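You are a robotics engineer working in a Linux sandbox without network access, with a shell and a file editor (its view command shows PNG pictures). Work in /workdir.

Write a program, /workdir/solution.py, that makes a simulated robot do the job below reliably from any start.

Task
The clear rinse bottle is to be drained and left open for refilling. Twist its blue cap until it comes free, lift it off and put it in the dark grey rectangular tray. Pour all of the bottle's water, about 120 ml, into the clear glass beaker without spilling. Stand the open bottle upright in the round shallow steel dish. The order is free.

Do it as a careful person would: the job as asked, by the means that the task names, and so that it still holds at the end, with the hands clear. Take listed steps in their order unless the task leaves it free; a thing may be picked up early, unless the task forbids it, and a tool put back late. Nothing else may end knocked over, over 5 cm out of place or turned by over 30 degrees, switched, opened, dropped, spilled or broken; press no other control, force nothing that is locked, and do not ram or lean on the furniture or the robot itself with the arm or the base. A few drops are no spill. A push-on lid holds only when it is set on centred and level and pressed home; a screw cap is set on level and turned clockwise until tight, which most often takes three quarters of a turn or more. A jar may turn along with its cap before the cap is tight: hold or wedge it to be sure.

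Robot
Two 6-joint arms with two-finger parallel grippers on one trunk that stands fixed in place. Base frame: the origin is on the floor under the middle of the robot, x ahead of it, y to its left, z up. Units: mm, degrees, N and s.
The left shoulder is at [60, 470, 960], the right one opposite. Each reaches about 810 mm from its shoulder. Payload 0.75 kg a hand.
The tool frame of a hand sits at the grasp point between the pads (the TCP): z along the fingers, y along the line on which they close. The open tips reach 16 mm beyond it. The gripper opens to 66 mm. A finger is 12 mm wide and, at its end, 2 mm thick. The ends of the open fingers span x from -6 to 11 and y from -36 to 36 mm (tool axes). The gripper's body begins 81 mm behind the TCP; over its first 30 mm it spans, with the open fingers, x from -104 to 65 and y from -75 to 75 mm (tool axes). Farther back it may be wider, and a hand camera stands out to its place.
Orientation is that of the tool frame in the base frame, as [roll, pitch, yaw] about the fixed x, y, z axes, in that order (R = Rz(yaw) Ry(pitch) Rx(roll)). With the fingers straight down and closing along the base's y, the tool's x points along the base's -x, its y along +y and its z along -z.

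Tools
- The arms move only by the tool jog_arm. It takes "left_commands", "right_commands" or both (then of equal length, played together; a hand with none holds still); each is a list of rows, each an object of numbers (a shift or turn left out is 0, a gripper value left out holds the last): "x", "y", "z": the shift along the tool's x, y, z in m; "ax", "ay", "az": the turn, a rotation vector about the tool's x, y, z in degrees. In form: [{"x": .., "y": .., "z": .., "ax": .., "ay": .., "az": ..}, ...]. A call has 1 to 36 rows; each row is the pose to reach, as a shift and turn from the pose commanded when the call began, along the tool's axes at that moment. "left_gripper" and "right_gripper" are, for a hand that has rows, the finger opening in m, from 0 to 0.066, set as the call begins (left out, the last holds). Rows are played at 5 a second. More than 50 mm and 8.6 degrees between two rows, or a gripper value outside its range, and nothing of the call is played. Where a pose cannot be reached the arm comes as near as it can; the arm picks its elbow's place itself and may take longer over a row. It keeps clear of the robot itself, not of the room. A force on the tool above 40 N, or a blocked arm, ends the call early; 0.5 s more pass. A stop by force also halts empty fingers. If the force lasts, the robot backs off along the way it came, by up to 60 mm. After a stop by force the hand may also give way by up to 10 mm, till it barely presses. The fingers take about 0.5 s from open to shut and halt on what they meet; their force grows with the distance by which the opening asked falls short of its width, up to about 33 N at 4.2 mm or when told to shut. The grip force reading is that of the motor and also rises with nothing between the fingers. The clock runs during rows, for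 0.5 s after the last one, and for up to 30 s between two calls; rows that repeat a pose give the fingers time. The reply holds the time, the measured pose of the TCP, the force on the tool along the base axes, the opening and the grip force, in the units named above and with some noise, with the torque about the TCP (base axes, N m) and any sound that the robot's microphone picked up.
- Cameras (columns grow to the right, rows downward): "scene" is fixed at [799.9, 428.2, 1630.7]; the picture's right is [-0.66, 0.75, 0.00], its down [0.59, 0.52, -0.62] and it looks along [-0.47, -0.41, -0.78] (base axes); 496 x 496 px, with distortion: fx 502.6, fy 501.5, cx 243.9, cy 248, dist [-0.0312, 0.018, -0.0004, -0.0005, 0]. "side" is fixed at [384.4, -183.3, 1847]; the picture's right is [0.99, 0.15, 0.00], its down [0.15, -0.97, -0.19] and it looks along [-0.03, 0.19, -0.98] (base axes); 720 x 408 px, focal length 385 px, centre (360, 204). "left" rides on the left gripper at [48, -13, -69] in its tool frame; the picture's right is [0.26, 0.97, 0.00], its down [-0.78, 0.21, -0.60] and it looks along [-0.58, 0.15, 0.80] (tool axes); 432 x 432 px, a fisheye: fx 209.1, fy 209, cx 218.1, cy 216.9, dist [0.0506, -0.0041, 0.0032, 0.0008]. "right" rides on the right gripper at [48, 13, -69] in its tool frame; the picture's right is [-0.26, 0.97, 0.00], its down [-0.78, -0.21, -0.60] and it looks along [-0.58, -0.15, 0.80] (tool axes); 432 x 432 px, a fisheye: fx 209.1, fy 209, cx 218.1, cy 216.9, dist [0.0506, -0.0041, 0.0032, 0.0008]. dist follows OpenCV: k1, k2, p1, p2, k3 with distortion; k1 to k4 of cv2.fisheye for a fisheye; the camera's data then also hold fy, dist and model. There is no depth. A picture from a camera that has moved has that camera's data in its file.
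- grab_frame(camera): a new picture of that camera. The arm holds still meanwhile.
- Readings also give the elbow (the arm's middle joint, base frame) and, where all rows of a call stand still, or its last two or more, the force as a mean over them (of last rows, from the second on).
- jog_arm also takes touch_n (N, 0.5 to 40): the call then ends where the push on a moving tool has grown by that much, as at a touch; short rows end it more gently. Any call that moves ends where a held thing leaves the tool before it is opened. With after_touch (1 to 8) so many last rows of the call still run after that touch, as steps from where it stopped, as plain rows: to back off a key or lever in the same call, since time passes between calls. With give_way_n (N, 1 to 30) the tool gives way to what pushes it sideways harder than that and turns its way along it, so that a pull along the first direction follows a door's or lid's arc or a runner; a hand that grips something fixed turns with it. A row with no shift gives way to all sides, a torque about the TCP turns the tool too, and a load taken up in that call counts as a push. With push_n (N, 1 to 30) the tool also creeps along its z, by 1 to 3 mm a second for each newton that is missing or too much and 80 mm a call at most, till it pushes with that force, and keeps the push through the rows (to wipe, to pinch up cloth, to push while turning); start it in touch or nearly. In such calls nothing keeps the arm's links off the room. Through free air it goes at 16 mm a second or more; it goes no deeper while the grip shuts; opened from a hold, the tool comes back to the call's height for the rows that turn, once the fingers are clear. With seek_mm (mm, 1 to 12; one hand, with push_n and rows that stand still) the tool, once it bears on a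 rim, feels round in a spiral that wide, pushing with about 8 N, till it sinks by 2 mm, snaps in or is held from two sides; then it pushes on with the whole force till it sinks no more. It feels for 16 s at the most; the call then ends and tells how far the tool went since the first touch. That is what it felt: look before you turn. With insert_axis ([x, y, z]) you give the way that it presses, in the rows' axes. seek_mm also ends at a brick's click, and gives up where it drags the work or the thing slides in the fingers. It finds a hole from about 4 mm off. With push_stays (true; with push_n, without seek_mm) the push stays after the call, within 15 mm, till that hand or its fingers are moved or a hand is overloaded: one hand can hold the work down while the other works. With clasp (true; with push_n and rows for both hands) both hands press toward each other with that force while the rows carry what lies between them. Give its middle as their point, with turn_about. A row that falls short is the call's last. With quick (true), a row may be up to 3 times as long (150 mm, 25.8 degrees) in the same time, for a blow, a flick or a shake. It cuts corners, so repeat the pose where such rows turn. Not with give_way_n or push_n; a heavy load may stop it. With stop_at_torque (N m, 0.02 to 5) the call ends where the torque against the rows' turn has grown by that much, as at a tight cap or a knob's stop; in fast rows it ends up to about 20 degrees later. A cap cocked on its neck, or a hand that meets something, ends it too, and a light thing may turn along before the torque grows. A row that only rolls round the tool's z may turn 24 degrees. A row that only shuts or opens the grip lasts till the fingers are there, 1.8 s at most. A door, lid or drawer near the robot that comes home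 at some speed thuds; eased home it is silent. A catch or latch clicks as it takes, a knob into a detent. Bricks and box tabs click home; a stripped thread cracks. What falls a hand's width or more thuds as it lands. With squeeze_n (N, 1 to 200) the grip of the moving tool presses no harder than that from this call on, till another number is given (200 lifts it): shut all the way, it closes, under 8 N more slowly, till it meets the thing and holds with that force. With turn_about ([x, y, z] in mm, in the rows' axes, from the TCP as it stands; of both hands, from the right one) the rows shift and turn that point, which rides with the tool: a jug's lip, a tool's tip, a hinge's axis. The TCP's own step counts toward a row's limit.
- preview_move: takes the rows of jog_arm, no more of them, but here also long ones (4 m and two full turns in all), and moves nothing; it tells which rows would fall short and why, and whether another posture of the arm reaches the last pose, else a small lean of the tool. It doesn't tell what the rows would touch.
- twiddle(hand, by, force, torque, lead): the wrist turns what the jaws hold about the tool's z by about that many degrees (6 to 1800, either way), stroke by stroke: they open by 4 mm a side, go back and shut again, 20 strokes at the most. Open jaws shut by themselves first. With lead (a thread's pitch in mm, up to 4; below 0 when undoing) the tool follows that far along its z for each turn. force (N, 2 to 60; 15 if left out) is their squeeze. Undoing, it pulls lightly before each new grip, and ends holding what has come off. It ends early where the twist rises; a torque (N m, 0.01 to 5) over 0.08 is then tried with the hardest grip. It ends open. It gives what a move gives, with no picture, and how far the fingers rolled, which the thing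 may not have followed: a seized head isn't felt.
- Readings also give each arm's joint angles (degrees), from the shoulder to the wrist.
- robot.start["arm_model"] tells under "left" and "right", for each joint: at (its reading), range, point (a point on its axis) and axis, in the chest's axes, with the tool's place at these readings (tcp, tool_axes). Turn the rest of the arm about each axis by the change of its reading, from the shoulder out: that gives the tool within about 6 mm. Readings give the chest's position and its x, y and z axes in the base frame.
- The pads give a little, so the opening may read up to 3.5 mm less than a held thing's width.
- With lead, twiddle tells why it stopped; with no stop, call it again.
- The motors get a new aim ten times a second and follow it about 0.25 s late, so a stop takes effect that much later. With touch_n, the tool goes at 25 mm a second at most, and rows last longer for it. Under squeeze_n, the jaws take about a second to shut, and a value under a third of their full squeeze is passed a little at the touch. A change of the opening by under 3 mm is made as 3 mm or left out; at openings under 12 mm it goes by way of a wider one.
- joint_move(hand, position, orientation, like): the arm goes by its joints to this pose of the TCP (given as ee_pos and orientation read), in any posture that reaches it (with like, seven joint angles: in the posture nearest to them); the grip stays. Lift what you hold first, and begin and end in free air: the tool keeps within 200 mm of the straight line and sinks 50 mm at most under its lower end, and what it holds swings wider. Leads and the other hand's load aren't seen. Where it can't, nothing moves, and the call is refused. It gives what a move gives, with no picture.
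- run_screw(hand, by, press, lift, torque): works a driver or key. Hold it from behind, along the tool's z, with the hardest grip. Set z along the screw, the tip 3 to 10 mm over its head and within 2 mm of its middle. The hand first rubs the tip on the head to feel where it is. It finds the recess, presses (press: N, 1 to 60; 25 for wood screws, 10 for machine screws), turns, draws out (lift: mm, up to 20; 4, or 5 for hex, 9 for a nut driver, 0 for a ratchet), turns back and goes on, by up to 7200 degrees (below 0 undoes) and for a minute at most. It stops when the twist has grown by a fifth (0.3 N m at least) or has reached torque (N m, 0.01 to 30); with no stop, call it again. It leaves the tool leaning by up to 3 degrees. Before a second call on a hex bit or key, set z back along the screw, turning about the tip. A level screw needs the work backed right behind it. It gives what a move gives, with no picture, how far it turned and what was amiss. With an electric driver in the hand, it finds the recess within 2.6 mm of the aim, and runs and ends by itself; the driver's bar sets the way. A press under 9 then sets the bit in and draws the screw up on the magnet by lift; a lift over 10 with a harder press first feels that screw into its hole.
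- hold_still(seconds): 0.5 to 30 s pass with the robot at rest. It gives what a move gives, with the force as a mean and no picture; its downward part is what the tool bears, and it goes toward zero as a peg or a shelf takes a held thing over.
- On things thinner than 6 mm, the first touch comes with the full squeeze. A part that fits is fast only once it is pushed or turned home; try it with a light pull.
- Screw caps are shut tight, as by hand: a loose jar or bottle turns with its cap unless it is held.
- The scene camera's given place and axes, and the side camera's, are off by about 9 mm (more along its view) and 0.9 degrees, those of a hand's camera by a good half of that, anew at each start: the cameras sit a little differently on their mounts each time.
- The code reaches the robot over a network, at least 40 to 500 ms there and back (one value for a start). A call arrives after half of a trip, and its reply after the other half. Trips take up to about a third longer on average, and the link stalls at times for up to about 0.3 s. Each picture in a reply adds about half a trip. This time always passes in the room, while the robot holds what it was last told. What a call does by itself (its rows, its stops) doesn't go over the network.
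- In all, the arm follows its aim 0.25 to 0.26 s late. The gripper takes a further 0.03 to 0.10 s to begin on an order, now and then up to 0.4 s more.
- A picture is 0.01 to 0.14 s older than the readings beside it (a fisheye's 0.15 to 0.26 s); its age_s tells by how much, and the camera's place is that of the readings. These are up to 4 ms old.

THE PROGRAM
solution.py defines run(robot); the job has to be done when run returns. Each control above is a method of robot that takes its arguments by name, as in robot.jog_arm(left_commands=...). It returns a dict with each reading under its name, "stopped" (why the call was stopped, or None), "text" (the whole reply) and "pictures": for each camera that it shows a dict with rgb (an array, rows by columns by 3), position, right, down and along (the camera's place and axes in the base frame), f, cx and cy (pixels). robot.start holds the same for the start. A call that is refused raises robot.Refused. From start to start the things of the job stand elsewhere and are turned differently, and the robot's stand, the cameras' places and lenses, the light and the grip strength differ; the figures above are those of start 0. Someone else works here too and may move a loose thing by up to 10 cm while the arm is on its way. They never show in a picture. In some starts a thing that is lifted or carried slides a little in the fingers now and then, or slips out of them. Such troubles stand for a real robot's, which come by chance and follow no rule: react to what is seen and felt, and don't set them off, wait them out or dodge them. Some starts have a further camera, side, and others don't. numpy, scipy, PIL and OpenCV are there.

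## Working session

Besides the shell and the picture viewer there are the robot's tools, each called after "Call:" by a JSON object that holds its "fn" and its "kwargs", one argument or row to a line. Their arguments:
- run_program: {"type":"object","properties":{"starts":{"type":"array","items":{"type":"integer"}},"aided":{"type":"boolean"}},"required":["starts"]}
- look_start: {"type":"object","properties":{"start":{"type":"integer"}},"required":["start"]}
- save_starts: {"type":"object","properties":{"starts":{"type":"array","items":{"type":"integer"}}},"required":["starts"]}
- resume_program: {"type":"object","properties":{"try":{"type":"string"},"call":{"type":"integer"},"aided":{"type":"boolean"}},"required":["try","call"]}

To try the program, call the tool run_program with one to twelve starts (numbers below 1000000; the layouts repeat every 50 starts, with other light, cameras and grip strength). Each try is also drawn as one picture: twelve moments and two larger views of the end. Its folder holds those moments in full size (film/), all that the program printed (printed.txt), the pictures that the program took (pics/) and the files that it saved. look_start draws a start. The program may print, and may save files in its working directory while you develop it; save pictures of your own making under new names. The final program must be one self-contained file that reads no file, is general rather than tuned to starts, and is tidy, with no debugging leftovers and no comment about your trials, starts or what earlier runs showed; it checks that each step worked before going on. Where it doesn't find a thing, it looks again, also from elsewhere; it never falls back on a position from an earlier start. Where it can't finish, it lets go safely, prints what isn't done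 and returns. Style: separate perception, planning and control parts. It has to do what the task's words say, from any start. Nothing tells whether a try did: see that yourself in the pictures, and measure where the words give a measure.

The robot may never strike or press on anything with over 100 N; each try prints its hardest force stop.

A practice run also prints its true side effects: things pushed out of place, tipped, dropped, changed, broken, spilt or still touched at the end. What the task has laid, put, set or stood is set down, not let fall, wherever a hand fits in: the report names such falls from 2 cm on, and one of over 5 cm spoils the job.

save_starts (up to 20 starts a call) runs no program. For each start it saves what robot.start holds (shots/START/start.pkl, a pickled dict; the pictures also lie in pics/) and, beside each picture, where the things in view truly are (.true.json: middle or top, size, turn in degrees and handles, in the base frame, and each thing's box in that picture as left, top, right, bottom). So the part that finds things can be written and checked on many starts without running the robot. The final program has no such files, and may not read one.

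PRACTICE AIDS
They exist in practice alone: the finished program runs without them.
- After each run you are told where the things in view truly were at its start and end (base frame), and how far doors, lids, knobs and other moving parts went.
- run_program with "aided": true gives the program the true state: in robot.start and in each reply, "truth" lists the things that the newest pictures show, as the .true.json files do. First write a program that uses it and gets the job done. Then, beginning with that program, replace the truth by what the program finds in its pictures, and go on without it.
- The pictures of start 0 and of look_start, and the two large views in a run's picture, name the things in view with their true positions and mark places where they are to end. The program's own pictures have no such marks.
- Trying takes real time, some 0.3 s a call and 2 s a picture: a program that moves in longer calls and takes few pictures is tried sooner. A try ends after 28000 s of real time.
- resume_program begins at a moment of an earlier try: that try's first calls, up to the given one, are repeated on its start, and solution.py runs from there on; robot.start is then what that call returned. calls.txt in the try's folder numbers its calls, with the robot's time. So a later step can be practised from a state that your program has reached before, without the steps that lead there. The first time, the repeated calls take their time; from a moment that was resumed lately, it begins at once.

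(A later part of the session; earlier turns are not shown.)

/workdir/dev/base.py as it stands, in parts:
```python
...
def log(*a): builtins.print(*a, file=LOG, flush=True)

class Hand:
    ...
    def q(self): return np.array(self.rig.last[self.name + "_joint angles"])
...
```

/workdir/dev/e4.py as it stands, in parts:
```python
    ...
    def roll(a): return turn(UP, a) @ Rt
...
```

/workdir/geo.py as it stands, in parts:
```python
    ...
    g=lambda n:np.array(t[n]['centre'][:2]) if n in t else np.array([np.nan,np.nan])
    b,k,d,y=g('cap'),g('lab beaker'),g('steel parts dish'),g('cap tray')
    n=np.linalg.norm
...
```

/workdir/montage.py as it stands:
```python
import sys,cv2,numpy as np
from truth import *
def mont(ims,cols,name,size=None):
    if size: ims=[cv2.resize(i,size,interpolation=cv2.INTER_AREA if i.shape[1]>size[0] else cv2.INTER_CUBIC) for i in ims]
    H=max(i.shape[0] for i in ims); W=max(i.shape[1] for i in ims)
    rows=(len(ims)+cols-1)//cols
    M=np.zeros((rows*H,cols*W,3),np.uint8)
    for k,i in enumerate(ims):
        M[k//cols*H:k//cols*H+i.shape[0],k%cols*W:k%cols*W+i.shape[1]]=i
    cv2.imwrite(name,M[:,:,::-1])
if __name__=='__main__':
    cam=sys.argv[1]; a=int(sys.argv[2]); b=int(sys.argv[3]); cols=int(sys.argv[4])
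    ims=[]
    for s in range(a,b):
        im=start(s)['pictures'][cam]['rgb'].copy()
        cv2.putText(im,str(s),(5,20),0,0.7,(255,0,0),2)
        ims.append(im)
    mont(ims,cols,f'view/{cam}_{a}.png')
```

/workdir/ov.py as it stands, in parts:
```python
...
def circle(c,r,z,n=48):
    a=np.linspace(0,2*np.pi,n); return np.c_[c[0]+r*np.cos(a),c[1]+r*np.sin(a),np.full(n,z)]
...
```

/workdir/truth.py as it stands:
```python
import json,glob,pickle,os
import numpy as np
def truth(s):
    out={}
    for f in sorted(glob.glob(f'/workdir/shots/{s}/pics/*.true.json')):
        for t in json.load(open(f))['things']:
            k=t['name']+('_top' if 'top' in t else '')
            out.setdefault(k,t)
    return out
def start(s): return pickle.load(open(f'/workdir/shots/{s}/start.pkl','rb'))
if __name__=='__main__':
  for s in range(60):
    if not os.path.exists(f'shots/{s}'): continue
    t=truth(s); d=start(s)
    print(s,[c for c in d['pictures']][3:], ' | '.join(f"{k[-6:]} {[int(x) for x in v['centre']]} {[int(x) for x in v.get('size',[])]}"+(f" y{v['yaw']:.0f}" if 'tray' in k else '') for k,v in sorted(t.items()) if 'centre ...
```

View /workdir/view/a.png

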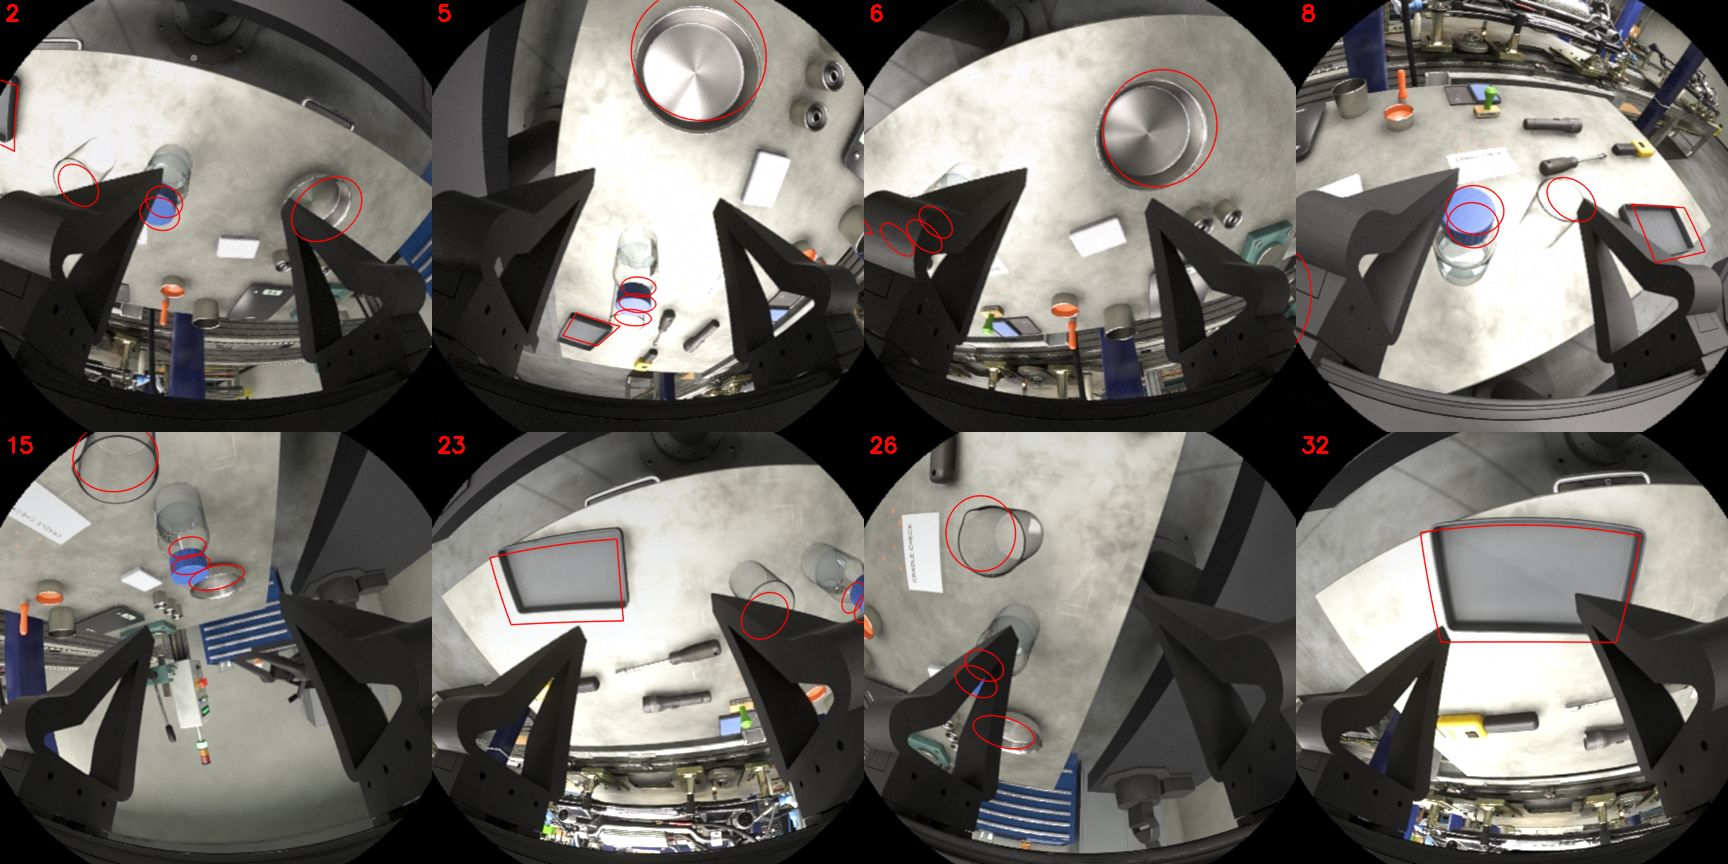

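```bash
cd /workdir; python3 - <<'E'
import pickle,cv2,numpy as np
from montage import mont
ims=[]
D=pickle.load(open('runs/005_start21/shots.pkl','rb'))['shots']
def crop(im,x,y,w): return cv2.resize(im[y:y+w,x:x+w],(520,520),interpolation=cv2.INTER_CUBIC)
ims+=[crop(D[5]['pic']['rgb'],190,0,160),crop(D[6]['pic']['rgb'],215,60,150),crop(D[26]['pic']['rgb'],70,50,120),crop(D[32]['pic']['rgb'],120,40,240),crop(D[8]['pic']['rgb'],130,160,180)]
D=pickle.load(open('runs/005_start14/shots.pkl','rb'))['shots']
ims+=[crop(D[5]['pic']['rgb'],190,0,240)]
mont(ims,3,'view/a.png')
E
```

```text
(no output)
```

View /workdir/view/a.png

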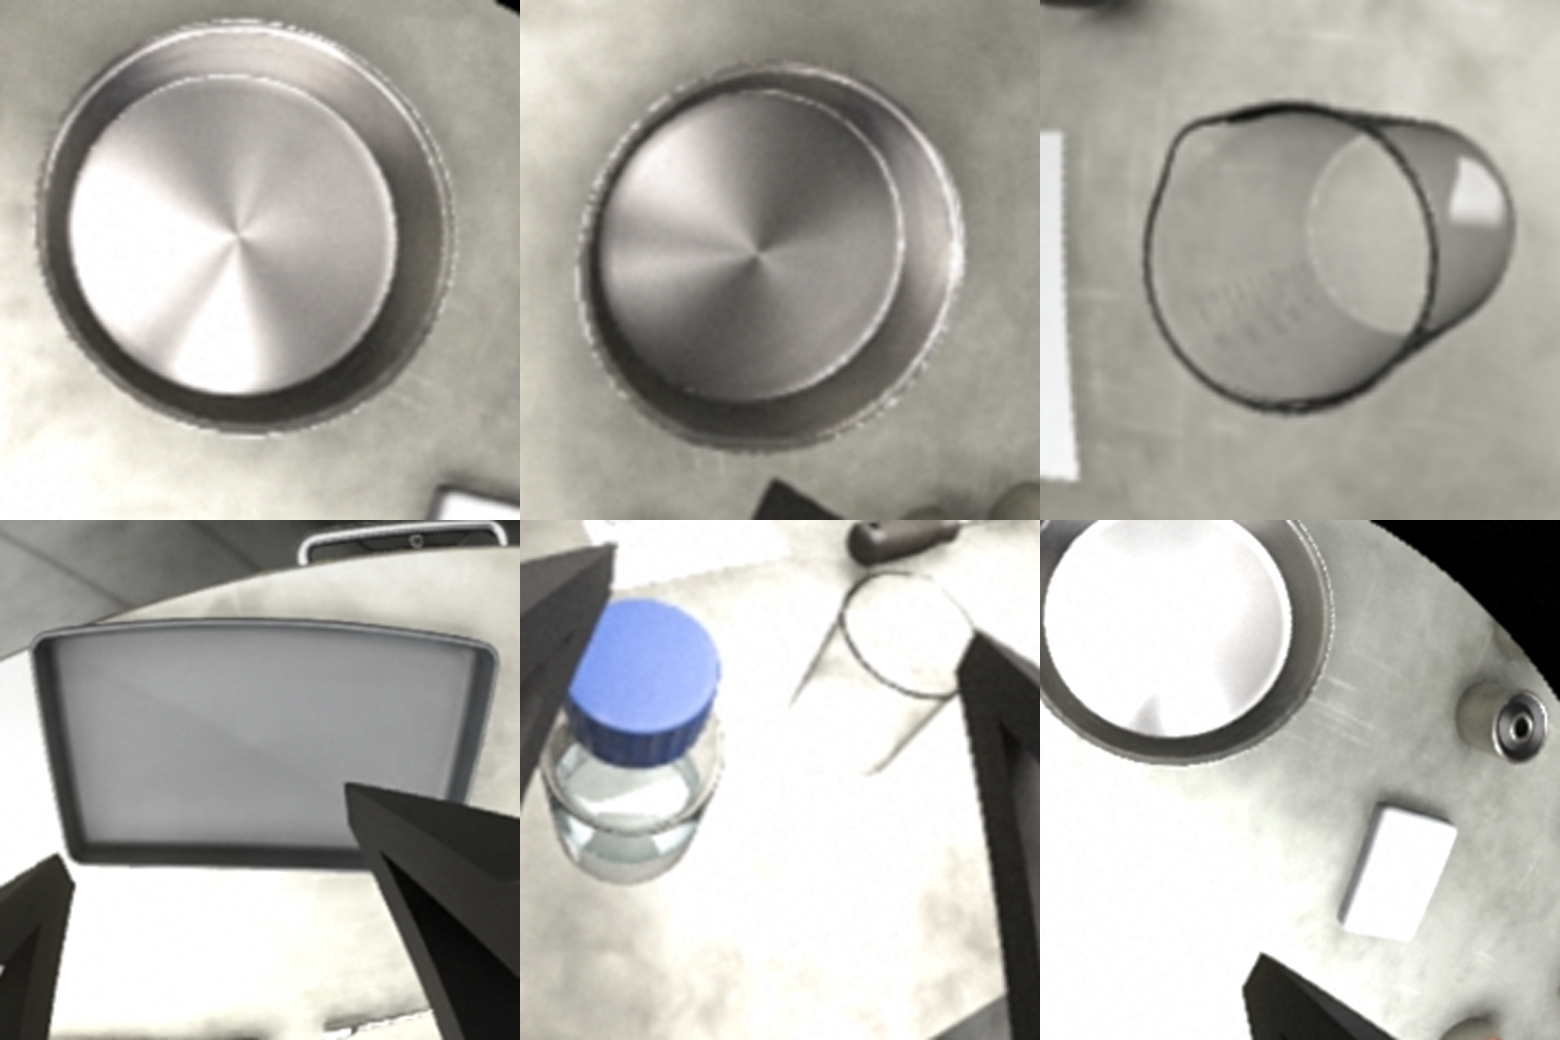

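```bash
cd /workdir; mkdir -p src; cat > src/00_head.py <<'E'
"""Open the rinse bottle, put its cap in the tray, drain it into the beaker, stand it in the dish."""
import cv2
import numpy as np
from scipy.optimize import least_squares
from scipy.spatial.transform import Rotation

UP = np.array([0.0, 0.0, 1.0])
TABLE_Z = 780.0
E
cat > src/10_geom.py <<'E'


# --------------------------------------------------------------------------- geometry

def unit(v):
    v = np.asarray(v, float)
    return v / np.linalg.norm(v)


def wrap(degrees):
    return (degrees + 180.0) % 360.0 - 180.0


def from_rotvec(degrees):
    return cv2.Rodrigues(np.radians(np.asarray(degrees, float)))[0]


def to_rotvec(R):
    return Rotation.from_matrix(R).as_rotvec(degrees=True)


def turn(axis, degrees):
    return from_rotvec(unit(axis) * degrees)


def angle_between(a, b):
    return np.degrees(np.arccos(np.clip(unit(a) @ unit(b), -1.0, 1.0)))


def swing_onto(a, b):
    """The smallest turn that takes direction a to direction b."""
    axis = np.cross(a, b)
    return turn(axis, angle_between(a, b)) if np.linalg.norm(axis) > 1e-9 else np.eye(3)


def bearing(v):
    return np.degrees(np.arctan2(v[1], v[0]))


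def level(heading):
    return np.array([np.cos(np.radians(heading)), np.sin(np.radians(heading)), 0.0])


def at_height(p, z):
    return np.array([p[0], p[1], z], float)


def gap(a, b):
    """Distance as seen from above."""
    return float(np.hypot(a[0] - b[0], a[1] - b[1]))


def tool_axes(heading, dip, roll=0.0):
    """Fingers along `heading` and `dip` below level; at roll 0 they close level, camera underneath."""
    flat = np.array([[0.0, 0.0, 1.0], [0.0, 1.0, 0.0], [-1.0, 0.0, 0.0]])
    return turn(UP, heading) @ turn([0, 1, 0], dip) @ flat @ turn(UP, roll)


class ArmModel:
    """Kinematics of one arm in the base frame; joint angles as the robot reads them."""

    def __init__(self, model, chest):
        self.range = np.array(model["range"], float)
        points = np.array(model["point"] + [model["tcp"]], float) + chest
        axes = np.array(model["axis"], float)
        for i, angle in enumerate(model["at"]):
            if np.linalg.norm(axes[i]) > 0.5:
                back = turn(axes[i], -angle)
                points[i + 1:] = (points[i + 1:] - points[i]) @ back.T + points[i]
                axes[i + 1:] = axes[i + 1:] @ back.T
        self.shoulder = points[1]
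        self.upper = points[3] - points[1]
        self.fore = np.linalg.norm(points[5] - points[3])
        self.hand = np.linalg.norm(points[7] - points[5])
        self.sign = np.sign(axes[:, 2])

    def chain(self, q):
        """Joint axes, points on them, TCP and tool axes."""
        y, z = np.array([0.0, 1.0, 0.0]), UP
        R, p = np.eye(3), self.shoulder
        axes, points = np.zeros((7, 3)), np.zeros((7, 3))
        for j, axis, link in ((0, z * self.sign[0], 0 * z), (1, y, self.upper), (3, y, z * self.fore),
                              (4, z * self.sign[4], 0 * z), (5, y, z * self.hand), (6, z * self.sign[6], 0 * z)):
            axes[j], points[j] = R @ axis, p
            R = R @ from_rotvec(axis * q[j])
            p = p + R @ link
        return axes, points, p, R

    def forward(self, q):
        return self.chain(q)[2:]

    def inverse(self, p, R):
        """The postures (elbow up, either wrist) that give the pose, joint limits aside."""
        w = p - R[:, 2] * self.hand - self.shoulder
        a, b, dist = np.linalg.norm(self.upper), self.fore, np.linalg.norm(w)
        if not abs(a - b) < dist < a + b:
            return []
        bend = np.degrees(np.arccos((dist ** 2 - a ** 2 - b ** 2) / (2 * a * b)))
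        lift = np.degrees(np.arccos((dist ** 2 + a ** 2 - b ** 2) / (2 * a * dist)))
        crank = angle_between(self.upper, UP)
        q1, q3 = angle_between(w, UP) - lift - crank, bend + crank
        W = (turn(UP, bearing(w)) @ turn([0, 1, 0], q1 + q3)).T @ R
        q4, q5, q6 = bearing(W[:, 2]), angle_between(W[:, 2], UP), bearing([-W[2, 0], W[2, 1]])
        s = self.sign
        return [np.array([s[0] * bearing(w), q1, 0, q3, s[4] * wrap(q4 + half), flip * q5, s[6] * wrap(q6 + half)])
                for flip, half in ((1, 0), (-1, 180))]
E
cat > src/20_view.py <<'E'


# --------------------------------------------------------------------------- perception: pictures

FINGER_EDGES = np.array([[[8.1, 1.8, 18.2], [17.6, 22.5, -29.0]],
                         [[6.7, 0.3, 16.7], [1.8, 0.2, 16.6]],
                         [[-2.3, 0.6, 13.1], [-24.3, 6.6, -47.6]]])
FINGER_OUTLINE = np.array([[-45, 8, -85], [-24.3, 5, -47.6], [-3, -1, 18], [9.5, 0, 20], [19, 22, -27], [22, 40, -40],
                           [20, 90, -70], [-45, 90, -85]], float)


def sample(image, px):
    px = np.asarray(px, np.float32)
    flat = px.reshape(-1, px.shape[-2], 2)
    out = cv2.remap(image, flat[..., 0], flat[..., 1], cv2.INTER_LINEAR, borderMode=cv2.BORDER_CONSTANT)
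    return out.reshape(px.shape[:-1] + image.shape[2:])


def normals_of(px):
    """Unit normals of a sampled curve, to the left of its way as seen in the picture."""
    t = np.gradient(px, axis=-2)
    t /= np.maximum(np.linalg.norm(t, axis=-1, keepdims=True), 1e-9)
    return np.stack([t[..., 1], -t[..., 0]], -1)


def response(before, middle, after, kind):
    """How much three values across an edge look like a rise, a fall, any step or a dark line."""
    if kind == "line":
        return 0.75 * np.minimum(before, after) + 0.25 * np.maximum(before, after) - middle
    return {"rise": after - before, "fall": before - after, "step": np.abs(after - before)}[kind]


def snap(image, px, normal, reach, kind):
    """Shift along each normal to the strongest edge of that kind, and the edge's strength."""
    s = np.arange(-reach - 2.0, reach + 2.01, 0.5)
    v = sample(image, px[:, None] + normal[:, None] * s[:, None])
    wide = 4 if kind == "line" else 2
    s, n = s[4:-4], len(s)
    e = response(v[:, 4 - wide:n - 4 - wide], v[:, 4:-4], v[:, 4 + wide:n - 4 + wide], kind)
    k = np.argmax(e * (1 - 0.3 * (s / reach) ** 2), axis=1).clip(1, len(s) - 2)
    a, b, c = (e[np.arange(len(px)), k + i] for i in (-1, 0, 1))
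    return s[k] + 0.5 * np.clip(0.5 * (a - c) / np.minimum(a - 2 * b + c, -1e-6), -1, 1), b


class View:
    """A picture with its camera's lens and pose."""

    def __init__(self, picture):
        self.rgb = picture["rgb"]
        self.origin = np.array(picture["position"], float)
        u, _, vt = np.linalg.svd(np.array([picture["right"], picture["down"], picture["along"]], float).T)
        self.axes = u @ vt
        self.focal = np.array([picture["f"], picture.get("fy", picture["f"])], float)
        self.centre = np.array([picture["cx"], picture["cy"]], float) - 0.5
        self.dist = np.array(picture.get("dist", np.zeros(5)), float)
        self.fisheye = picture.get("model") == "fisheye"
        colour = cv2.GaussianBlur(self.rgb.astype(np.float32), (0, 0), 0.6)
        self.grey = np.log(colour.mean(2) + 15)
        self.blue = (colour[..., 2] - colour[..., :2].mean(2)) / 100
        self.valid = np.zeros(self.grey.shape, np.float32)
        self.valid[3:-3, 3:-3] = 1
        if self.fisheye:
            rows, cols = np.indices(self.grey.shape)
            self.valid[np.hypot(cols - self.centre[0], rows - self.centre[1]) > 1.1 * self.focal[0]] = 0

    def pixels(self, c):
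        """Pixels of points given in the camera's own axes."""
        k = self.dist
        if self.fisheye:
            r = np.maximum(np.hypot(c[..., 0], c[..., 1]), 1e-9)
            t = np.minimum(np.arctan2(r, c[..., 2]), 1.7)
            t2 = t * t
            xy = c[..., :2] * (t * (1 + t2 * (k[0] + t2 * (k[1] + t2 * (k[2] + t2 * k[3])))) / r)[..., None]
        else:
            xy = c[..., :2] / np.maximum(c[..., 2:], 1.0)
            x, y = xy[..., 0], xy[..., 1]
            r2 = np.minimum(x * x + y * y, 2.0)
            g = 1 + r2 * (k[0] + r2 * (k[1] + r2 * k[4]))
            xy = np.stack([x * g + 2 * k[2] * x * y + k[3] * (r2 + 2 * x * x),
                           y * g + k[2] * (r2 + 2 * y * y) + 2 * k[3] * x * y], -1)
        return xy * self.focal + self.centre

    def project(self, points):
        return self.pixels((np.asarray(points, float) - self.origin) @ self.axes)

    def sees(self, points):
        return sample(self.valid, self.project(np.atleast_2d(points))) > 0.99

    def plan(self, channel, xs, ys, z):
        """A channel of the picture laid out on a level plane, rows along x."""
        grid = np.stack(np.broadcast_arrays(xs[:, None], ys[None, :], float(z)), -1)
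        px = self.project(grid)
        return sample(channel, px), sample(self.valid, px) > 0.99

    def hide(self, outline):
        """Leave out what lies behind a closed outline."""
        ring = np.concatenate([np.linspace(a, b, 8) for a, b in zip(outline, np.roll(outline, -1, 0))])
        px = np.round(self.project(ring)).astype(np.int32)
        cv2.fillPoly(self.valid, [px], 0)
        cv2.polylines(self.valid, [px], True, 0, 5)

    def hide_fingers(self, p, R, width):
        for side in (-1, 1):
            self.hide(p + ((FINGER_OUTLINE + [0, width / 2, 0]) * [1, side, 1]) @ R.T)


def fit_mount(view, p, R, width):
    """Pose of a hand camera in its tool frame, from the edges of the fingers in its picture."""
    origin, axes = R.T @ (view.origin - p), R.T @ view.axes
    points, normals = [], []
    for side in (-1, 1):
        for (a, b), count, sign in zip(FINGER_EDGES, (16, 4, 16), (1, -1, -1)):
            edge = (np.linspace(a, b, count + 2)[1:-1] + [0, width / 2, 0]) * [1, side, 1]
            points.append(edge)
            normals.append(normals_of(view.pixels((edge - origin) @ axes)) * sign * side)
    points, normals = np.concatenate(points), np.concatenate(normals)
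    span = np.arange(-16, 16.1, 1.0)
    shifts = np.stack(np.meshgrid(span, span[4:-4], span), -1).reshape(-1, 1, 3)
    px = view.pixels((points - origin - shifts) @ axes)
    score = np.clip(sample(view.grey, px + 2 * normals) - sample(view.grey, px - 2 * normals), -0.5, 0.8).mean(1)

    def drawn(v):
        return view.pixels((points - origin - v[:3]) @ from_rotvec(v[3:]) @ axes)

    v = np.r_[shifts[score.argmax(), 0], 0, 0, 0]
    for reach in (4, 2.5):
        shift, strength = snap(view.grey, drawn(v), normals, reach, "rise")
        found, weight = drawn(v) + normals * shift[:, None], np.clip((strength - 0.15) / 0.3, 0, 1) / 0.3
        v = least_squares(lambda v: np.r_[((drawn(v) - found) * normals).sum(1) * weight, v / [6, 6, 6, .3, .3, .3]],
                          v, loss="soft_l1").x
    return origin + v[:3], from_rotvec(v[3:]) @ axes, score.max()
E
cat > t_mask.py <<'E'
import glob,pickle
for f in sorted(glob.glob('src/[012]*.py')): exec(open(f).read())
from montage import mont
def rpy(r): return Rotation.from_euler('xyz',r,degrees=True).as_matrix()
ims=[]
for run,idx in ((21,(5,8,32,34)),(14,(5,33,35,15))):
  D=pickle.load(open(f'runs/005_start{run}/shots.pkl','rb'))
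  for i in idx:
    s=D['shots'][i]; c=s['cam']; s0=D['shots'][c=='right']
    o,a,sc=fit_mount(View(s0['pic']),np.array(s0['read'][c+'_ee_pos']),rpy(s0['read'][c+'_orientation']),s0['read'][c+'_width'])
    p,R=np.array(s['read'][c+'_ee_pos']),rpy(s['read'][c+'_orientation'])
    v=View(s['pic']); v.origin,v.axes=p+R@o,R@a; v.hide_fingers(p,R,s['read'][c+'_width'])
    im=v.rgb.copy(); im[v.valid<.5,0]=160; ims.append(im)
    m=ArmModel(D['start']['arm_model'][c],np.array(D['start']['chest position'])); q=np.array(s['read'][c+'_joint angles'])
    print(np.round(m.forward(q)[0]-p,1),np.round(to_rotvec(m.forward(q)[1]@R.T),2),min(np.abs(x-q).max() for x in m.inverse(p,R)).round(2),sc)
mont(ims,4,'view/a.png',(330,330))
E
python3 t_mask.py
```

```text
[-0.1  0.3 -0.4] [0.07 0.08 0.06] 0.04 0.6978194
[0.2 0.  0.7] [-0.04 -0.13 -0.02] 0.18 0.6978194
[-0.5 -0.2 -0.3] [-0.06  0.11  0.09] 0.08 0.7420838
[-0.1  0.2  0.1] [0.06 0.04 0.05] 0.08 0.7420838
[-0.2 -0.1 -0.7] [ 0.11  0.11 -0.06] 0.1 0.7166074
[-0.5 -0.1 -0.5] [-0.01  0.05  0.06] 0.12 0.7742865
[-0.2 -0.   0.1] [ 0.02 -0.05  0.06] 0.09 0.7742865
[ 0.2 -0.2 -0.1] [-0.01 -0.08  0.02] 0.09 0.7742865
```

View /workdir/view/a.png

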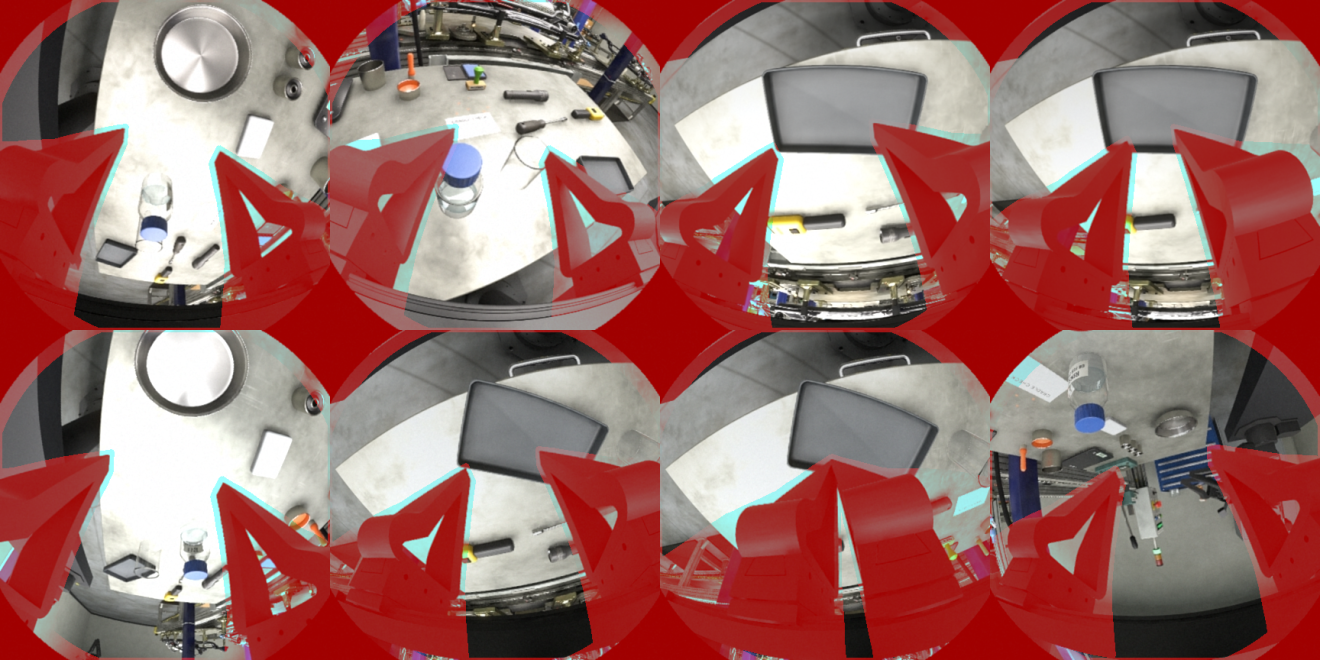

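```bash
cd /workdir; sed -i 's/> 1.1 \* self.focal/> 1.15 * self.focal/' src/20_view.py; cat > src/30_shapes.py <<'E'


# --------------------------------------------------------------------------- perception: things

CELL = 2.0


def arc(radius, z, start=0.0, stop=360.0, step=7.5):
    a = np.radians(np.linspace(start, stop, max(3, int(abs(stop - start) / step))))
    return np.c_[radius * np.cos(a), radius * np.sin(a), np.full(len(a), float(z))]


def cylinder_outline(eye, radius, bottom, top):
    """Silhouette of an upright cylinder."""
    facing, half = bearing(eye), np.degrees(np.arccos(min(1.0, radius / max(np.hypot(*eye[:2]), 1e-6))))
    near, far = (facing - half, facing + half), (facing + half, facing + 360 - half)
    curves = [arc(radius, top, *(far if eye[2] > top else near))]
    if half > 6:
        curves.append(arc(radius, bottom, *(near if eye[2] > bottom else far)))
        curves += [np.linspace(at_height(radius * level(a), bottom), at_height(radius * level(a), top), 8)[1:-1]
                   for a in near]
    return curves


def match(view, channel, kind, xs, ys, z, outlines, strong):
    """For each outline (points and inward normals), the share of it that shows as an edge around each cell."""
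    pad = int(max(np.abs(points).max() for points, _ in outlines) / CELL) + 2
    more = CELL * np.arange(1, pad + 1)
    image, valid = view.plan(channel, *(np.r_[v[0] - more[::-1], v, v[-1] + more] for v in (xs, ys)), z)
    valid = cv2.erode(valid.astype(np.uint8), np.ones((5, 5), np.uint8))
    stride = 2.0 if kind == "line" else 1.3
    maps = {}

    def edges(way):
        if way not in maps:
            dx, dy = stride * level(way)[:2]
            before, after = (cv2.warpAffine(image, np.float32([[1, 0, s * dy], [0, 1, s * dx]]), image.shape[::-1])
                             for s in (1, -1))
            e = np.clip(response(before, image, after, kind) / strong, -1, 1).astype(np.float32)
            e = np.where(valid, cv2.dilate(e, np.ones((2, 2), np.uint8)), np.float32(0.25))
            maps[way] = np.where(valid, e - cv2.blur(np.maximum(e, 0), (15, 15)) * 0.5, e)
        return maps[way]

    scores = np.zeros((len(outlines), len(xs), len(ys)), np.float32)
    for score, (points, normals) in zip(scores, outlines):
        for (i, j), normal in zip(np.round(points[:, :2] / CELL).astype(int) + pad, normals):
            score += edges(15 * round(bearing(normal) / 15) % 360)[i:i + len(xs), j:j + len(ys)] / len(points)
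    return scores


def rings(radius, scales):
    return [(arc(radius * s, 0)[:-1], -arc(1, 0)[:-1]) for s in scales]


class Cap:
    """Ribbed blue cylinder; its origin is its middle."""
    name, radius, height, z = "cap", 23.5, 26.0, TABLE_Z + 129
    contrast = 0.12

    def edges(self, view, eye):
        return [(c, view.blue, "rise") for c in cylinder_outline(eye, self.radius, -self.height / 2, self.height / 2)]

    def scores(self, view, xs, ys, z):
        blue = np.clip((view.blue - 0.08) / 0.12, 0, 1).astype(np.float32)
        return match(view, cv2.GaussianBlur(blue, (0, 0), 1.0), "rise", xs, ys, z + self.height / 2,
                     rings(self.radius, (0.9, 1.0, 1.1, 1.2)), 0.3).max(0), None


class Beaker:
    """Glass whose rim shows as a thin dark ring; its origin is the middle of the rim."""
    name, radius, z = "beaker", 35.0, TABLE_Z + 95
    contrast = 0.06

    def edges(self, view, eye):
        return [(arc(self.radius, 0), view.grey, "line")]

    def scores(self, view, xs, ys, z):
        return match(view, view.grey, "line", xs, ys, z, rings(self.radius, (0.92, 0.96, 1.0, 1.04, 1.08)),
                     0.08).max(0), None


class Dish:
    """Steel dish; its origin is the middle of the rim."""
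    name, radius, z = "dish", 72.0, TABLE_Z + 42
    floor_radius, depth = 60.0, 38.0
    contrast = 0.10

    def edges(self, view, eye):
        floor = arc(self.floor_radius, -self.depth, bearing(eye), bearing(eye) + 360)
        through = floor + (eye - floor) * self.depth / (eye[2] + self.depth)
        floor = floor[np.hypot(through[:, 0], through[:, 1]) < self.radius - 6]
        return [(c, view.grey, "step") for c in (arc(self.radius, 0), floor) if len(c) > 3]

    def scores(self, view, xs, ys, z):
        scales = (0.94, 0.97, 1.0, 1.03, 1.06)
        rim = match(view, view.grey, "step", xs, ys, z, rings(self.radius, scales), 0.2).max(0)
        floor = match(view, view.grey, "step", xs, ys, z - self.depth, rings(self.floor_radius, scales), 0.2).max(0)
        return 0.5 * (rim + cv2.dilate(floor, np.ones((5, 5), np.uint8))), None


class Tray:
    """Dark rectangular tray; its origin is the middle of the rim."""
    name, half, height, z = "tray", np.array([110.0, 65.0, 0.0]), 25.0, TABLE_Z + 25
    contrast = 0.2

    def sides(self):
        for out in np.array([[1, 0, 0], [0, 1, 0], [-1, 0, 0], [0, -1, 0]]):
            reach = np.cross(UP, out) * (self.half - 12)
            count = int(np.linalg.norm(reach) / 6)
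            yield np.linspace(out * self.half - reach, out * self.half + reach, count), out

    def edges(self, view, eye):
        return [(side - UP * self.height * ((eye - side[0]) @ out > 0), view.grey, "fall") for side, out in self.sides()]

    def scores(self, view, xs, ys, z):
        points = np.concatenate([side for side, _ in self.sides()])
        normals = np.concatenate([np.tile(-out, (len(side), 1)) for side, out in self.sides()])
        yaws = np.arange(0, 180, 5.0)
        turns = [turn(UP, yaw) for yaw in yaws]
        soft = cv2.GaussianBlur(view.grey, (0, 0), 2.5)
        scores = match(view, soft, "fall", xs, ys, z, [(points @ R.T, normals @ R.T) for R in turns], 0.15)
        return scores.max(0), yaws[scores.argmax(0)]


class Sighting:
    """A shape fitted to the edges in one view: place, axes, spread of the place, and how well it fits."""

    def __init__(self, shape, view, place, axes, reaches=(9, 6, 3, 2), lean=4.0):
        self.shape, self.view = shape, view
        x = np.r_[place, 0, 0, 0]
        for reach in reaches:
            points, found, normals, weight, shown = self.trace(x[:3], from_rotvec(x[3:]) @ axes, reach)

            def misfit(x):
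                drawn = view.project(x[:3] + points @ (from_rotvec(x[3:]) @ axes).T)
                return np.r_[((drawn - found) * normals).sum(1) * weight / max(0.5, 0.2 * reach),
                             x[3:] / [lean, lean, 10], (x[:3] - place) / 25]

            fit = least_squares(misfit, x, loss="cauchy", max_nfev=12)
            x = fit.x
        self.place, self.axes = x[:3], from_rotvec(x[3:]) @ axes
        self.spread = np.linalg.inv(fit.jac.T @ fit.jac + 1e-4 * np.eye(6))[:3, :3]
        self.shown = shown.mean()
        self.quality = ((np.abs(fit.fun[:len(points)]) < 1.6) * weight).sum() / max(shown.sum(), 1)

    def trace(self, place, axes, reach):
        view, parts = self.view, []
        for points, channel, kind in self.shape.edges(view, (view.origin - place) @ axes):
            px = view.project(place + points @ axes.T)
            normals = normals_of(px)
            normals *= np.sign(((view.project(place) - px) * normals).sum(1).sum())
            shift, strength = snap(channel, px, normals, reach, kind)
            found = px + normals * shift[:, None]
            shown = (sample(view.valid, px) > 0.99) & (sample(view.valid, found) > 0.99)
            parts.append((points, found, normals, np.clip(2 * strength / self.shape.contrast - 1, 0, 1) * shown, shown))
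        return (np.concatenate(column) for column in zip(*parts))


def search(shape, view, low, high, z=None, count=3):
    """The best fits of a shape whose origin lies at its height between the corners `low` and `high`."""
    z = shape.z if z is None else z
    xs, ys = (np.arange(a, b, CELL) for a, b in zip(low[:2], high[:2]))
    score, yaws = shape.scores(view, xs, ys, z)
    sightings = []
    for _ in range(count):
        i, j = np.unravel_index(score.argmax(), score.shape)
        if score[i, j] < 0.3:
            break
        sighting = Sighting(shape, view, np.array([xs[i], ys[j], z]), turn(UP, 0 if yaws is None else yaws[i, j]),
                            (5, 3, 2))
        sighting.score = float(score[i, j])
        sightings.append(sighting)
        score[np.hypot(xs[:, None] - xs[i], ys - ys[j]) < 30] = 0
    return sightings
E
cat > lib.py <<'E'
import glob,pickle,time,sys
for f in sorted(glob.glob('/workdir/src/[0123]*.py')): exec(compile(open(f).read(),f,'exec'))
from montage import mont
np.set_printoptions(precision=1,suppress=True,linewidth=200)
def rpy(r): return Rotation.from_euler('xyz',r,degrees=True).as_matrix()
TN={'cap':'cap','beaker':'lab beaker','dish':'steel parts dish','tray':'cap tray'}
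SH=[Cap(),Beaker(),Dish(),Tray()]
def draw(im,s,col=(255,0,0),k=1):
    for c,_,_ in s.shape.edges(s.view,(s.view.origin-s.place)@s.axes):
        for p in (s.view.project(s.place+c@s.axes.T)+.5)*k-.5: cv2.circle(im,tuple(np.round(p*16).astype(int).clip(-9999,99999)),12,col,-1,cv2.LINE_AA,4)
def handview(pic,read,c,mount):
    p,R=np.array(read[c+'_ee_pos']),rpy(read[c+'_orientation'])
    v=View(pic); v.origin,v.axes=p+R@mount[0],R@mount[1]; v.hide_fingers(p,R,read[c+'_width']); return v
def mountof(pic,read,c): return fit_mount(View(pic),np.array(read[c+'_ee_pos']),rpy(read[c+'_orientation']),read[c+'_width'])
E
cat > t_obs.py <<'E'
from lib import *
out={}
for run in (5,14,21):
  D=pickle.load(open(f'runs/005_start{run}/shots.pkl','rb')); S=D['shots']; ims=[]; obs=[]
  M={c:mountof(S[i]['pic'],S[i]['read'],c) for i,c in enumerate(('left','right'))}
  T=S[-1]['truth']; t0=time.time()
  for i,s in enumerate(S[:34]):
    c=s['cam']
    if c not in M: continue
    v=handview(s['pic'],s['read'],c,M[c]); im=v.rgb.copy()
    for sh in SH:
        P=at_height(T[TN[sh.name]]['centre'],sh.z)
        if np.linalg.norm(P-v.origin)>480 or (v.origin[2]-P[2])/np.linalg.norm(P-v.origin)<0.4 or not v.sees(P)[0]: continue
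        r=search(sh,v,P-50,P+50,count=2)
        if not r: continue
        b=max(r,key=lambda b:b.quality*b.shown); ok=b.quality>.6 and b.shown>.6
        draw(im,b,(255,0,0) if ok else (0,0,255)); cv2.putText(im,f'{b.quality:.2f} {b.score:.2f}',tuple(v.project(b.place).astype(int)),0,.45,(255,0,255),1)
        if ok: obs.append(dict(i=i,c=c,name=sh.name,P=P,x=(b.place-v.origin)@v.axes,cov=v.axes.T@b.spread@v.axes,q=np.array(s['read'][c+'_joint angles']),read=s['read'],qual=b.quality,err=b.place-P))
    cv2.putText(im,str(i),(5,20),0,0.7,(255,0,0),2); ims.append(im)
  print(run,len(obs),time.time()-t0)
  out[run]=dict(obs=obs,M=M,start=D['start'])
  mont([ims[k] for k in (0,1,2,3,4,5,6,8,15,21,22,24)],4,f'view/obs{run}.png')
pickle.dump(out,open('obs.pkl','wb'))
E
python3 t_obs.py
```

```text
5 34 4.51555061340332
14 37 4.902886390686035
21 36 4.025946378707886
```

View /workdir/view/obs14.png

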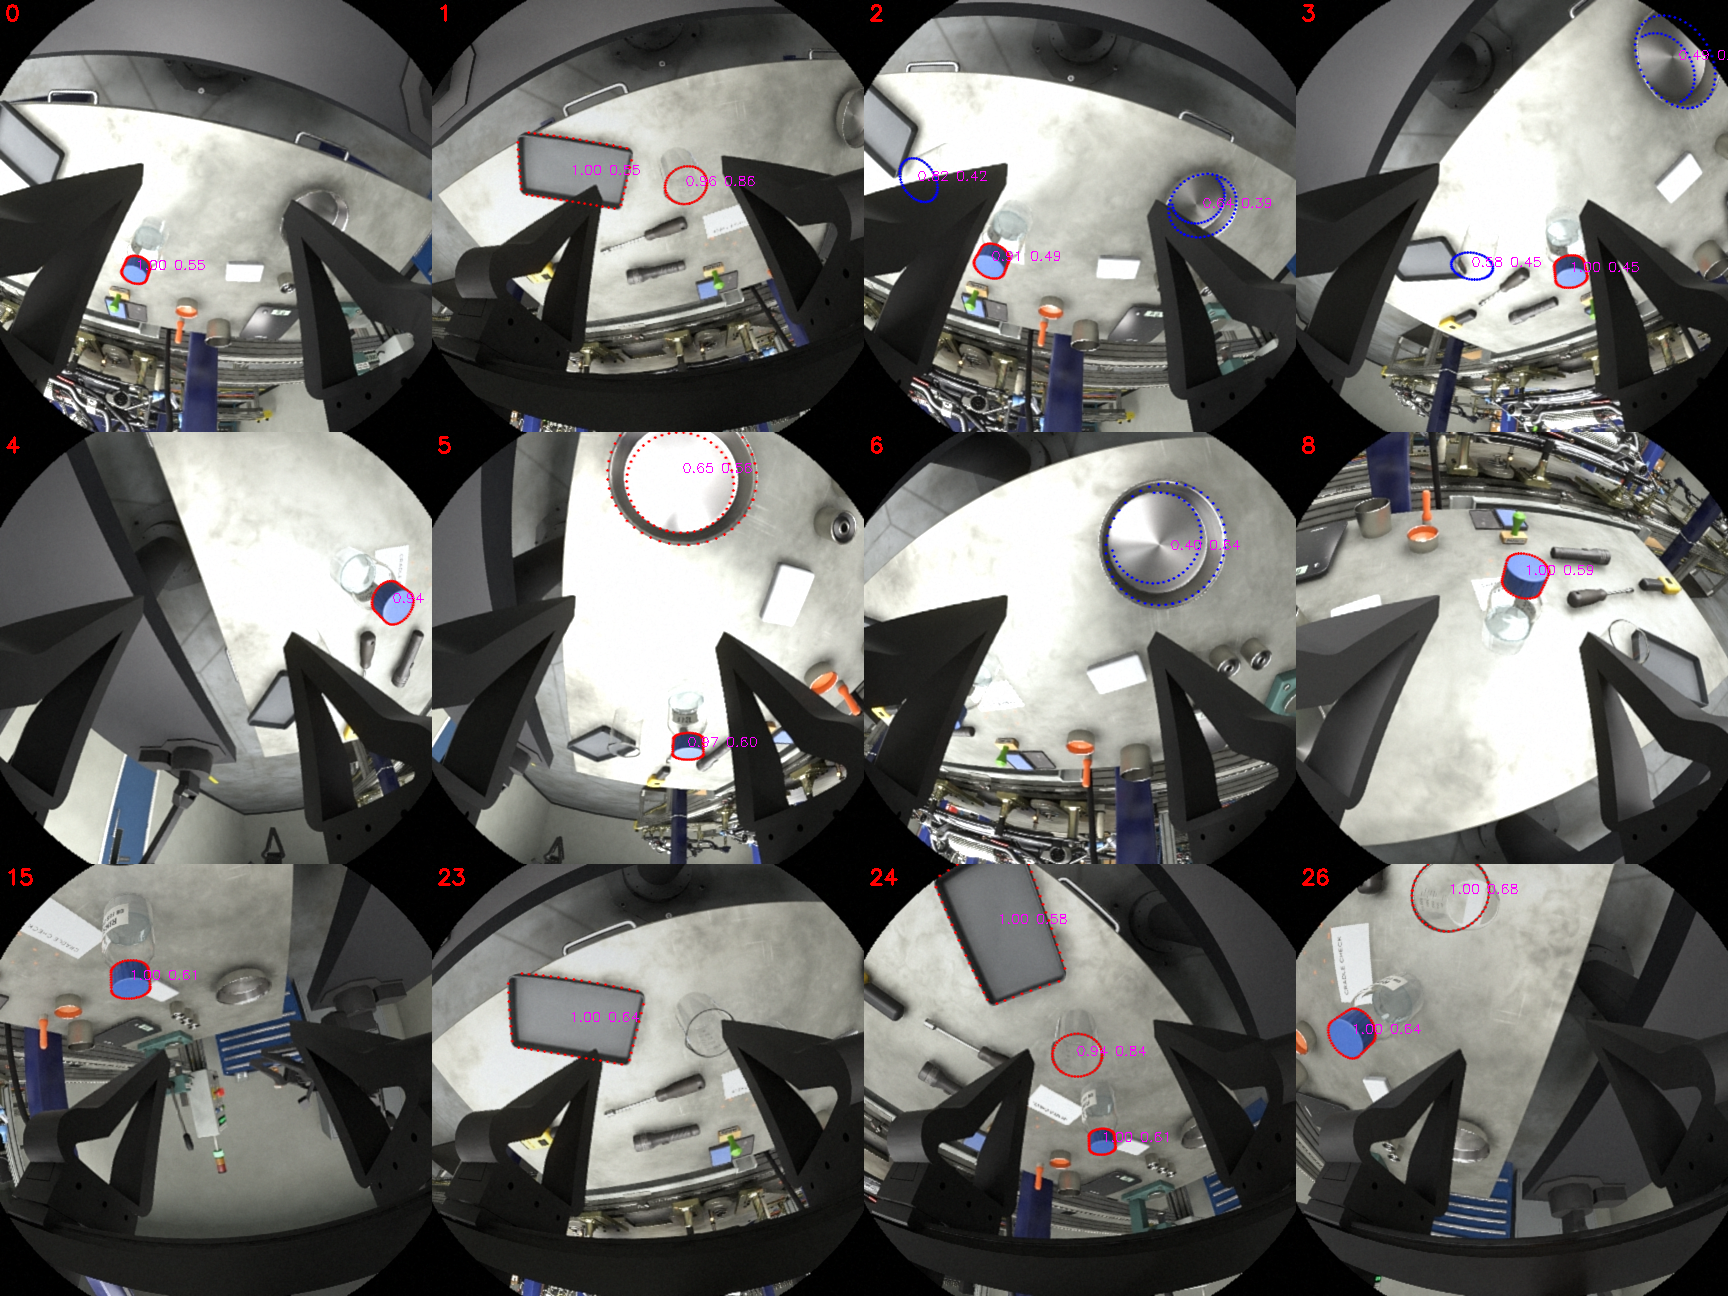

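```bash
cd /workdir; cat > t_ba.py <<'E'
from lib import *
O=pickle.load(open('obs.pkl','rb'))
J=[0,1,3,4,5,6]
def torques(m,q):
    ax,pt,p,R=m.chain(q)
    masses=[(1.0,(pt[1]+pt[3])/2,1),(1.0,(pt[3]+pt[5])/2,3),(0.9,p-R[:,2]*125-R[:,0]*10,6)]
    t=np.zeros(7)
    for mass,c,last in masses:
        for j in J:
            if j<=last: t[j]+=ax[j]@np.cross((c-pt[j])/1000,-UP*9.81*mass)
    return t
for mode in ('off','off+flex'):
 print(mode)
 for run,d in O.items():
  for c in ('left','right'):
    m=ArmModel(d['start']['arm_model'][c],np.array(d['start']['chest position'])); M=d['M'][c]
    obs=[o for o in d['obs'] if o['c']==c and o['name']!='dish']
    for o in obs:
        o['t']=torques(m,o['q']); r=np.linalg.norm(o['x']); u=o['x']/r
        o['S']=np.linalg.cholesky(np.linalg.inv(o['cov']+np.eye(3)*.5**2+np.outer(u,u)*(0.015*r)**2)).T
        p,R=np.array(o['read'][c+'_ee_pos']),rpy(o['read'][c+'_orientation']); o['q']=min(m.inverse(p,R),key=lambda q:np.abs(q-o['q']).sum())
    def pred(x,o):
        q=o['q'].copy(); q[J]+=x[:6]
        if 'flex' in mode: q[[1,3,4,5]]+=x[12:16]*o['t'][[1,3,4,5]]
        p,R=m.forward(q); A=R@from_rotvec(x[6:9])@M[1]; org=p+R@(M[0]+x[9:12])
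        return (o['P']-org)@A
    def res(x): return np.r_[np.concatenate([o['S']@(pred(x,o)-o['x']) for o in obs]),x[:6]/3,x[6:9]/.6,x[9:12]/1,x[12:]/1]
    r=least_squares(res,np.zeros(16),loss='soft_l1'); x=r.x
    E=np.array([pred(x,o)-o['x'] for o in obs]); U=np.array([unit(o['x']) for o in obs]); rng=(E*U).sum(1); lat=np.linalg.norm(E-U*rng[:,None],axis=1)
    print(run,c,len(obs),'off',x[:6],'mount',x[6:12],'flex',x[12:]*10,'lat rms %.1f max %.1f'%(np.sqrt((lat**2).mean()),lat.max()),{n:round(float(np.mean([100*a/np.linalg.norm(o['x']) for a,o in zip(rng,obs) if o['name']==n] or [np.nan])),1) for n in ('cap','beaker','tray')})
E
python3 t_ba.py
```

```text
off
5 left 11 off [ 1.1 -0.7  0.9 -2.3 -1.5  5.5] mount [ 0.2  0.1 -0.1  0.6 -0.2 -2.3] flex [0. 0. 0. 0.] lat rms 0.5 max 1.3 {'cap': -1.0, 'beaker': -0.9, 'tray': nan}
5 right 22 off [ 0.2 -0.4  0.4 -0.  -0.6  0.9] mount [-0.  -0.1 -0.  -0.1  0.2 -1. ] flex [0. 0. 0. 0.] lat rms 1.1 max 3.1 {'cap': -0.8, 'beaker': -2.8, 'tray': -2.6}
14 left 19 off [-1.5 -0.8  0.9  4.4 -0.2 -2.9] mount [ 0.2  0.  -0.1 -0.2  0.9 -1.1] flex [0. 0. 0. 0.] lat rms 0.7 max 2.1 {'cap': -1.1, 'beaker': -1.4, 'tray': nan}
14 right 17 off [ 0.3 -1.7  2.3  2.1 -4.6  2.7] mount [ 0.  -0.2 -0.1  0.4  0.8 -1.4] flex [0. 0. 0. 0.] lat rms 1.9 max 3.5 {'cap': -2.0, 'beaker': -3.1, 'tray': -3.1}
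21 left 20 off [ 0.2  0.2 -0.3 -1.8  0.9  2.4] mount [ 0.3  0.1 -0.2 -0.5  0.5 -0.7] flex [0. 0. 0. 0.] lat rms 1.3 max 4.0 {'cap': -0.7, 'beaker': -0.9, 'tray': nan}
21 right 16 off [ 1.1  0.3 -0.6 -3.3  0.3  2.3] mount [ 0.   0.5 -0.  -1.3  0.1 -2. ] flex [0. 0. 0. 0.] lat rms 1.0 max 3.3 {'cap': -0.4, 'beaker': -3.1, 'tray': -1.5}
off+flex
5 left 11 off [ 1.  -0.6 -0.3 -2.2 -1.5  5.5] mount [ 0.1 -0.  -0.   0.4 -0.4 -1.6] flex [-0.2  2.7 11.3  4.1] lat rms 0.4 max 0.9 {'cap': -1.1, 'beaker': -1.0, 'tray': nan}
5 right 22 off [ 0.2 -0.6 -0.2  0.  -0.7  0.9] mount [ 0.  -0.1 -0.1 -0.2  0.2 -0.5] flex [ 0.1  1.7  0.9 -0.9] lat rms 1.1 max 2.7 {'cap': -0.7, 'beaker': -2.8, 'tray': -2.7}
14 left 19 off [-1.5 -0.8  1.6  4.4 -0.2 -2.7] mount [ 0.1 -0.  -0.   0.1  0.4 -1.2] flex [ 0.1 -1.8 -0.4 -4.3] lat rms 0.6 max 1.7 {'cap': -1.1, 'beaker': -1.3, 'tray': nan}
14 right 17 off [ 0.5 -6.1  3.6  1.8 -6.   2.3] mount [-0.1  0.4  0.1 -1.2 -0.2  0.1] flex [ 3.4  2.1 -3.6 -8.9] lat rms 1.3 max 2.8 {'cap': -1.0, 'beaker': -2.7, 'tray': -2.4}
21 left 20 off [ 0.2  1.1 -0.3 -1.8  0.9  2.4] mount [ 0.2  0.1 -0.2 -0.2  0.5 -0.4] flex [-1.3  0.1 -1.8 -0. ] lat rms 1.1 max 3.1 {'cap': -0.8, 'beaker': -0.6, 'tray': nan}
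21 right 16 off [ 1.1  0.4 -0.4 -3.3  0.4  2.3] mount [ 0.   0.5 -0.  -1.3  0.1 -1.9] flex [ 0.  -0.6  2.4 -1.2] lat rms 1.0 max 3.4 {'cap': -0.4, 'beaker': -3.0, 'tray': -1.5}
```

```bash
cd /workdir; cat > t_dish.py <<'E'
exec(open('t_ba.py').read().split("for mode in")[0])
ims=[]
for run,d in O.items():
    c='left'; m=ArmModel(d['start']['arm_model'][c],np.array(d['start']['chest position'])); M=d['M'][c]
    off={5:[1.1,-.7,.9,-2.3,-1.5,5.5],14:[-1.5,-.8,.9,4.4,-.2,-2.9],21:[.2,.2,-.3,-1.8,.9,2.4]}[run]
    S=pickle.load(open(f'runs/005_start{run}/shots.pkl','rb'))['shots']
    for i in (5,6):
        s=S[i]; q=np.array(s['read'][c+'_joint angles']); q[J]+=off; p,R=m.forward(q)
        v=View(s['pic']); v.origin,v.axes=p+R@M[0],R@M[1]; P=S[-1]['truth']['steel parts dish']['centre']
        row=[]
        for z in (822,784):
            a=np.radians(np.arange(0,360,1.5)); r=np.arange(50,82,.2)
            pts=np.stack([P[0]+r[:,None]*np.cos(a),P[1]+r[:,None]*np.sin(a),np.full((len(r),len(a)),z)],-1)
            im=sample(v.rgb,v.project(pts)).copy()
            for rr in (55,60,65,70,75): im[int((rr-50)/.2),::6]=(255,0,0)
            row.append(im)
        ims.append(np.vstack(row))
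mont(ims,6,'view/a.png',(260,520))
E
python3 t_dish.py
```

```text
(no output)
```

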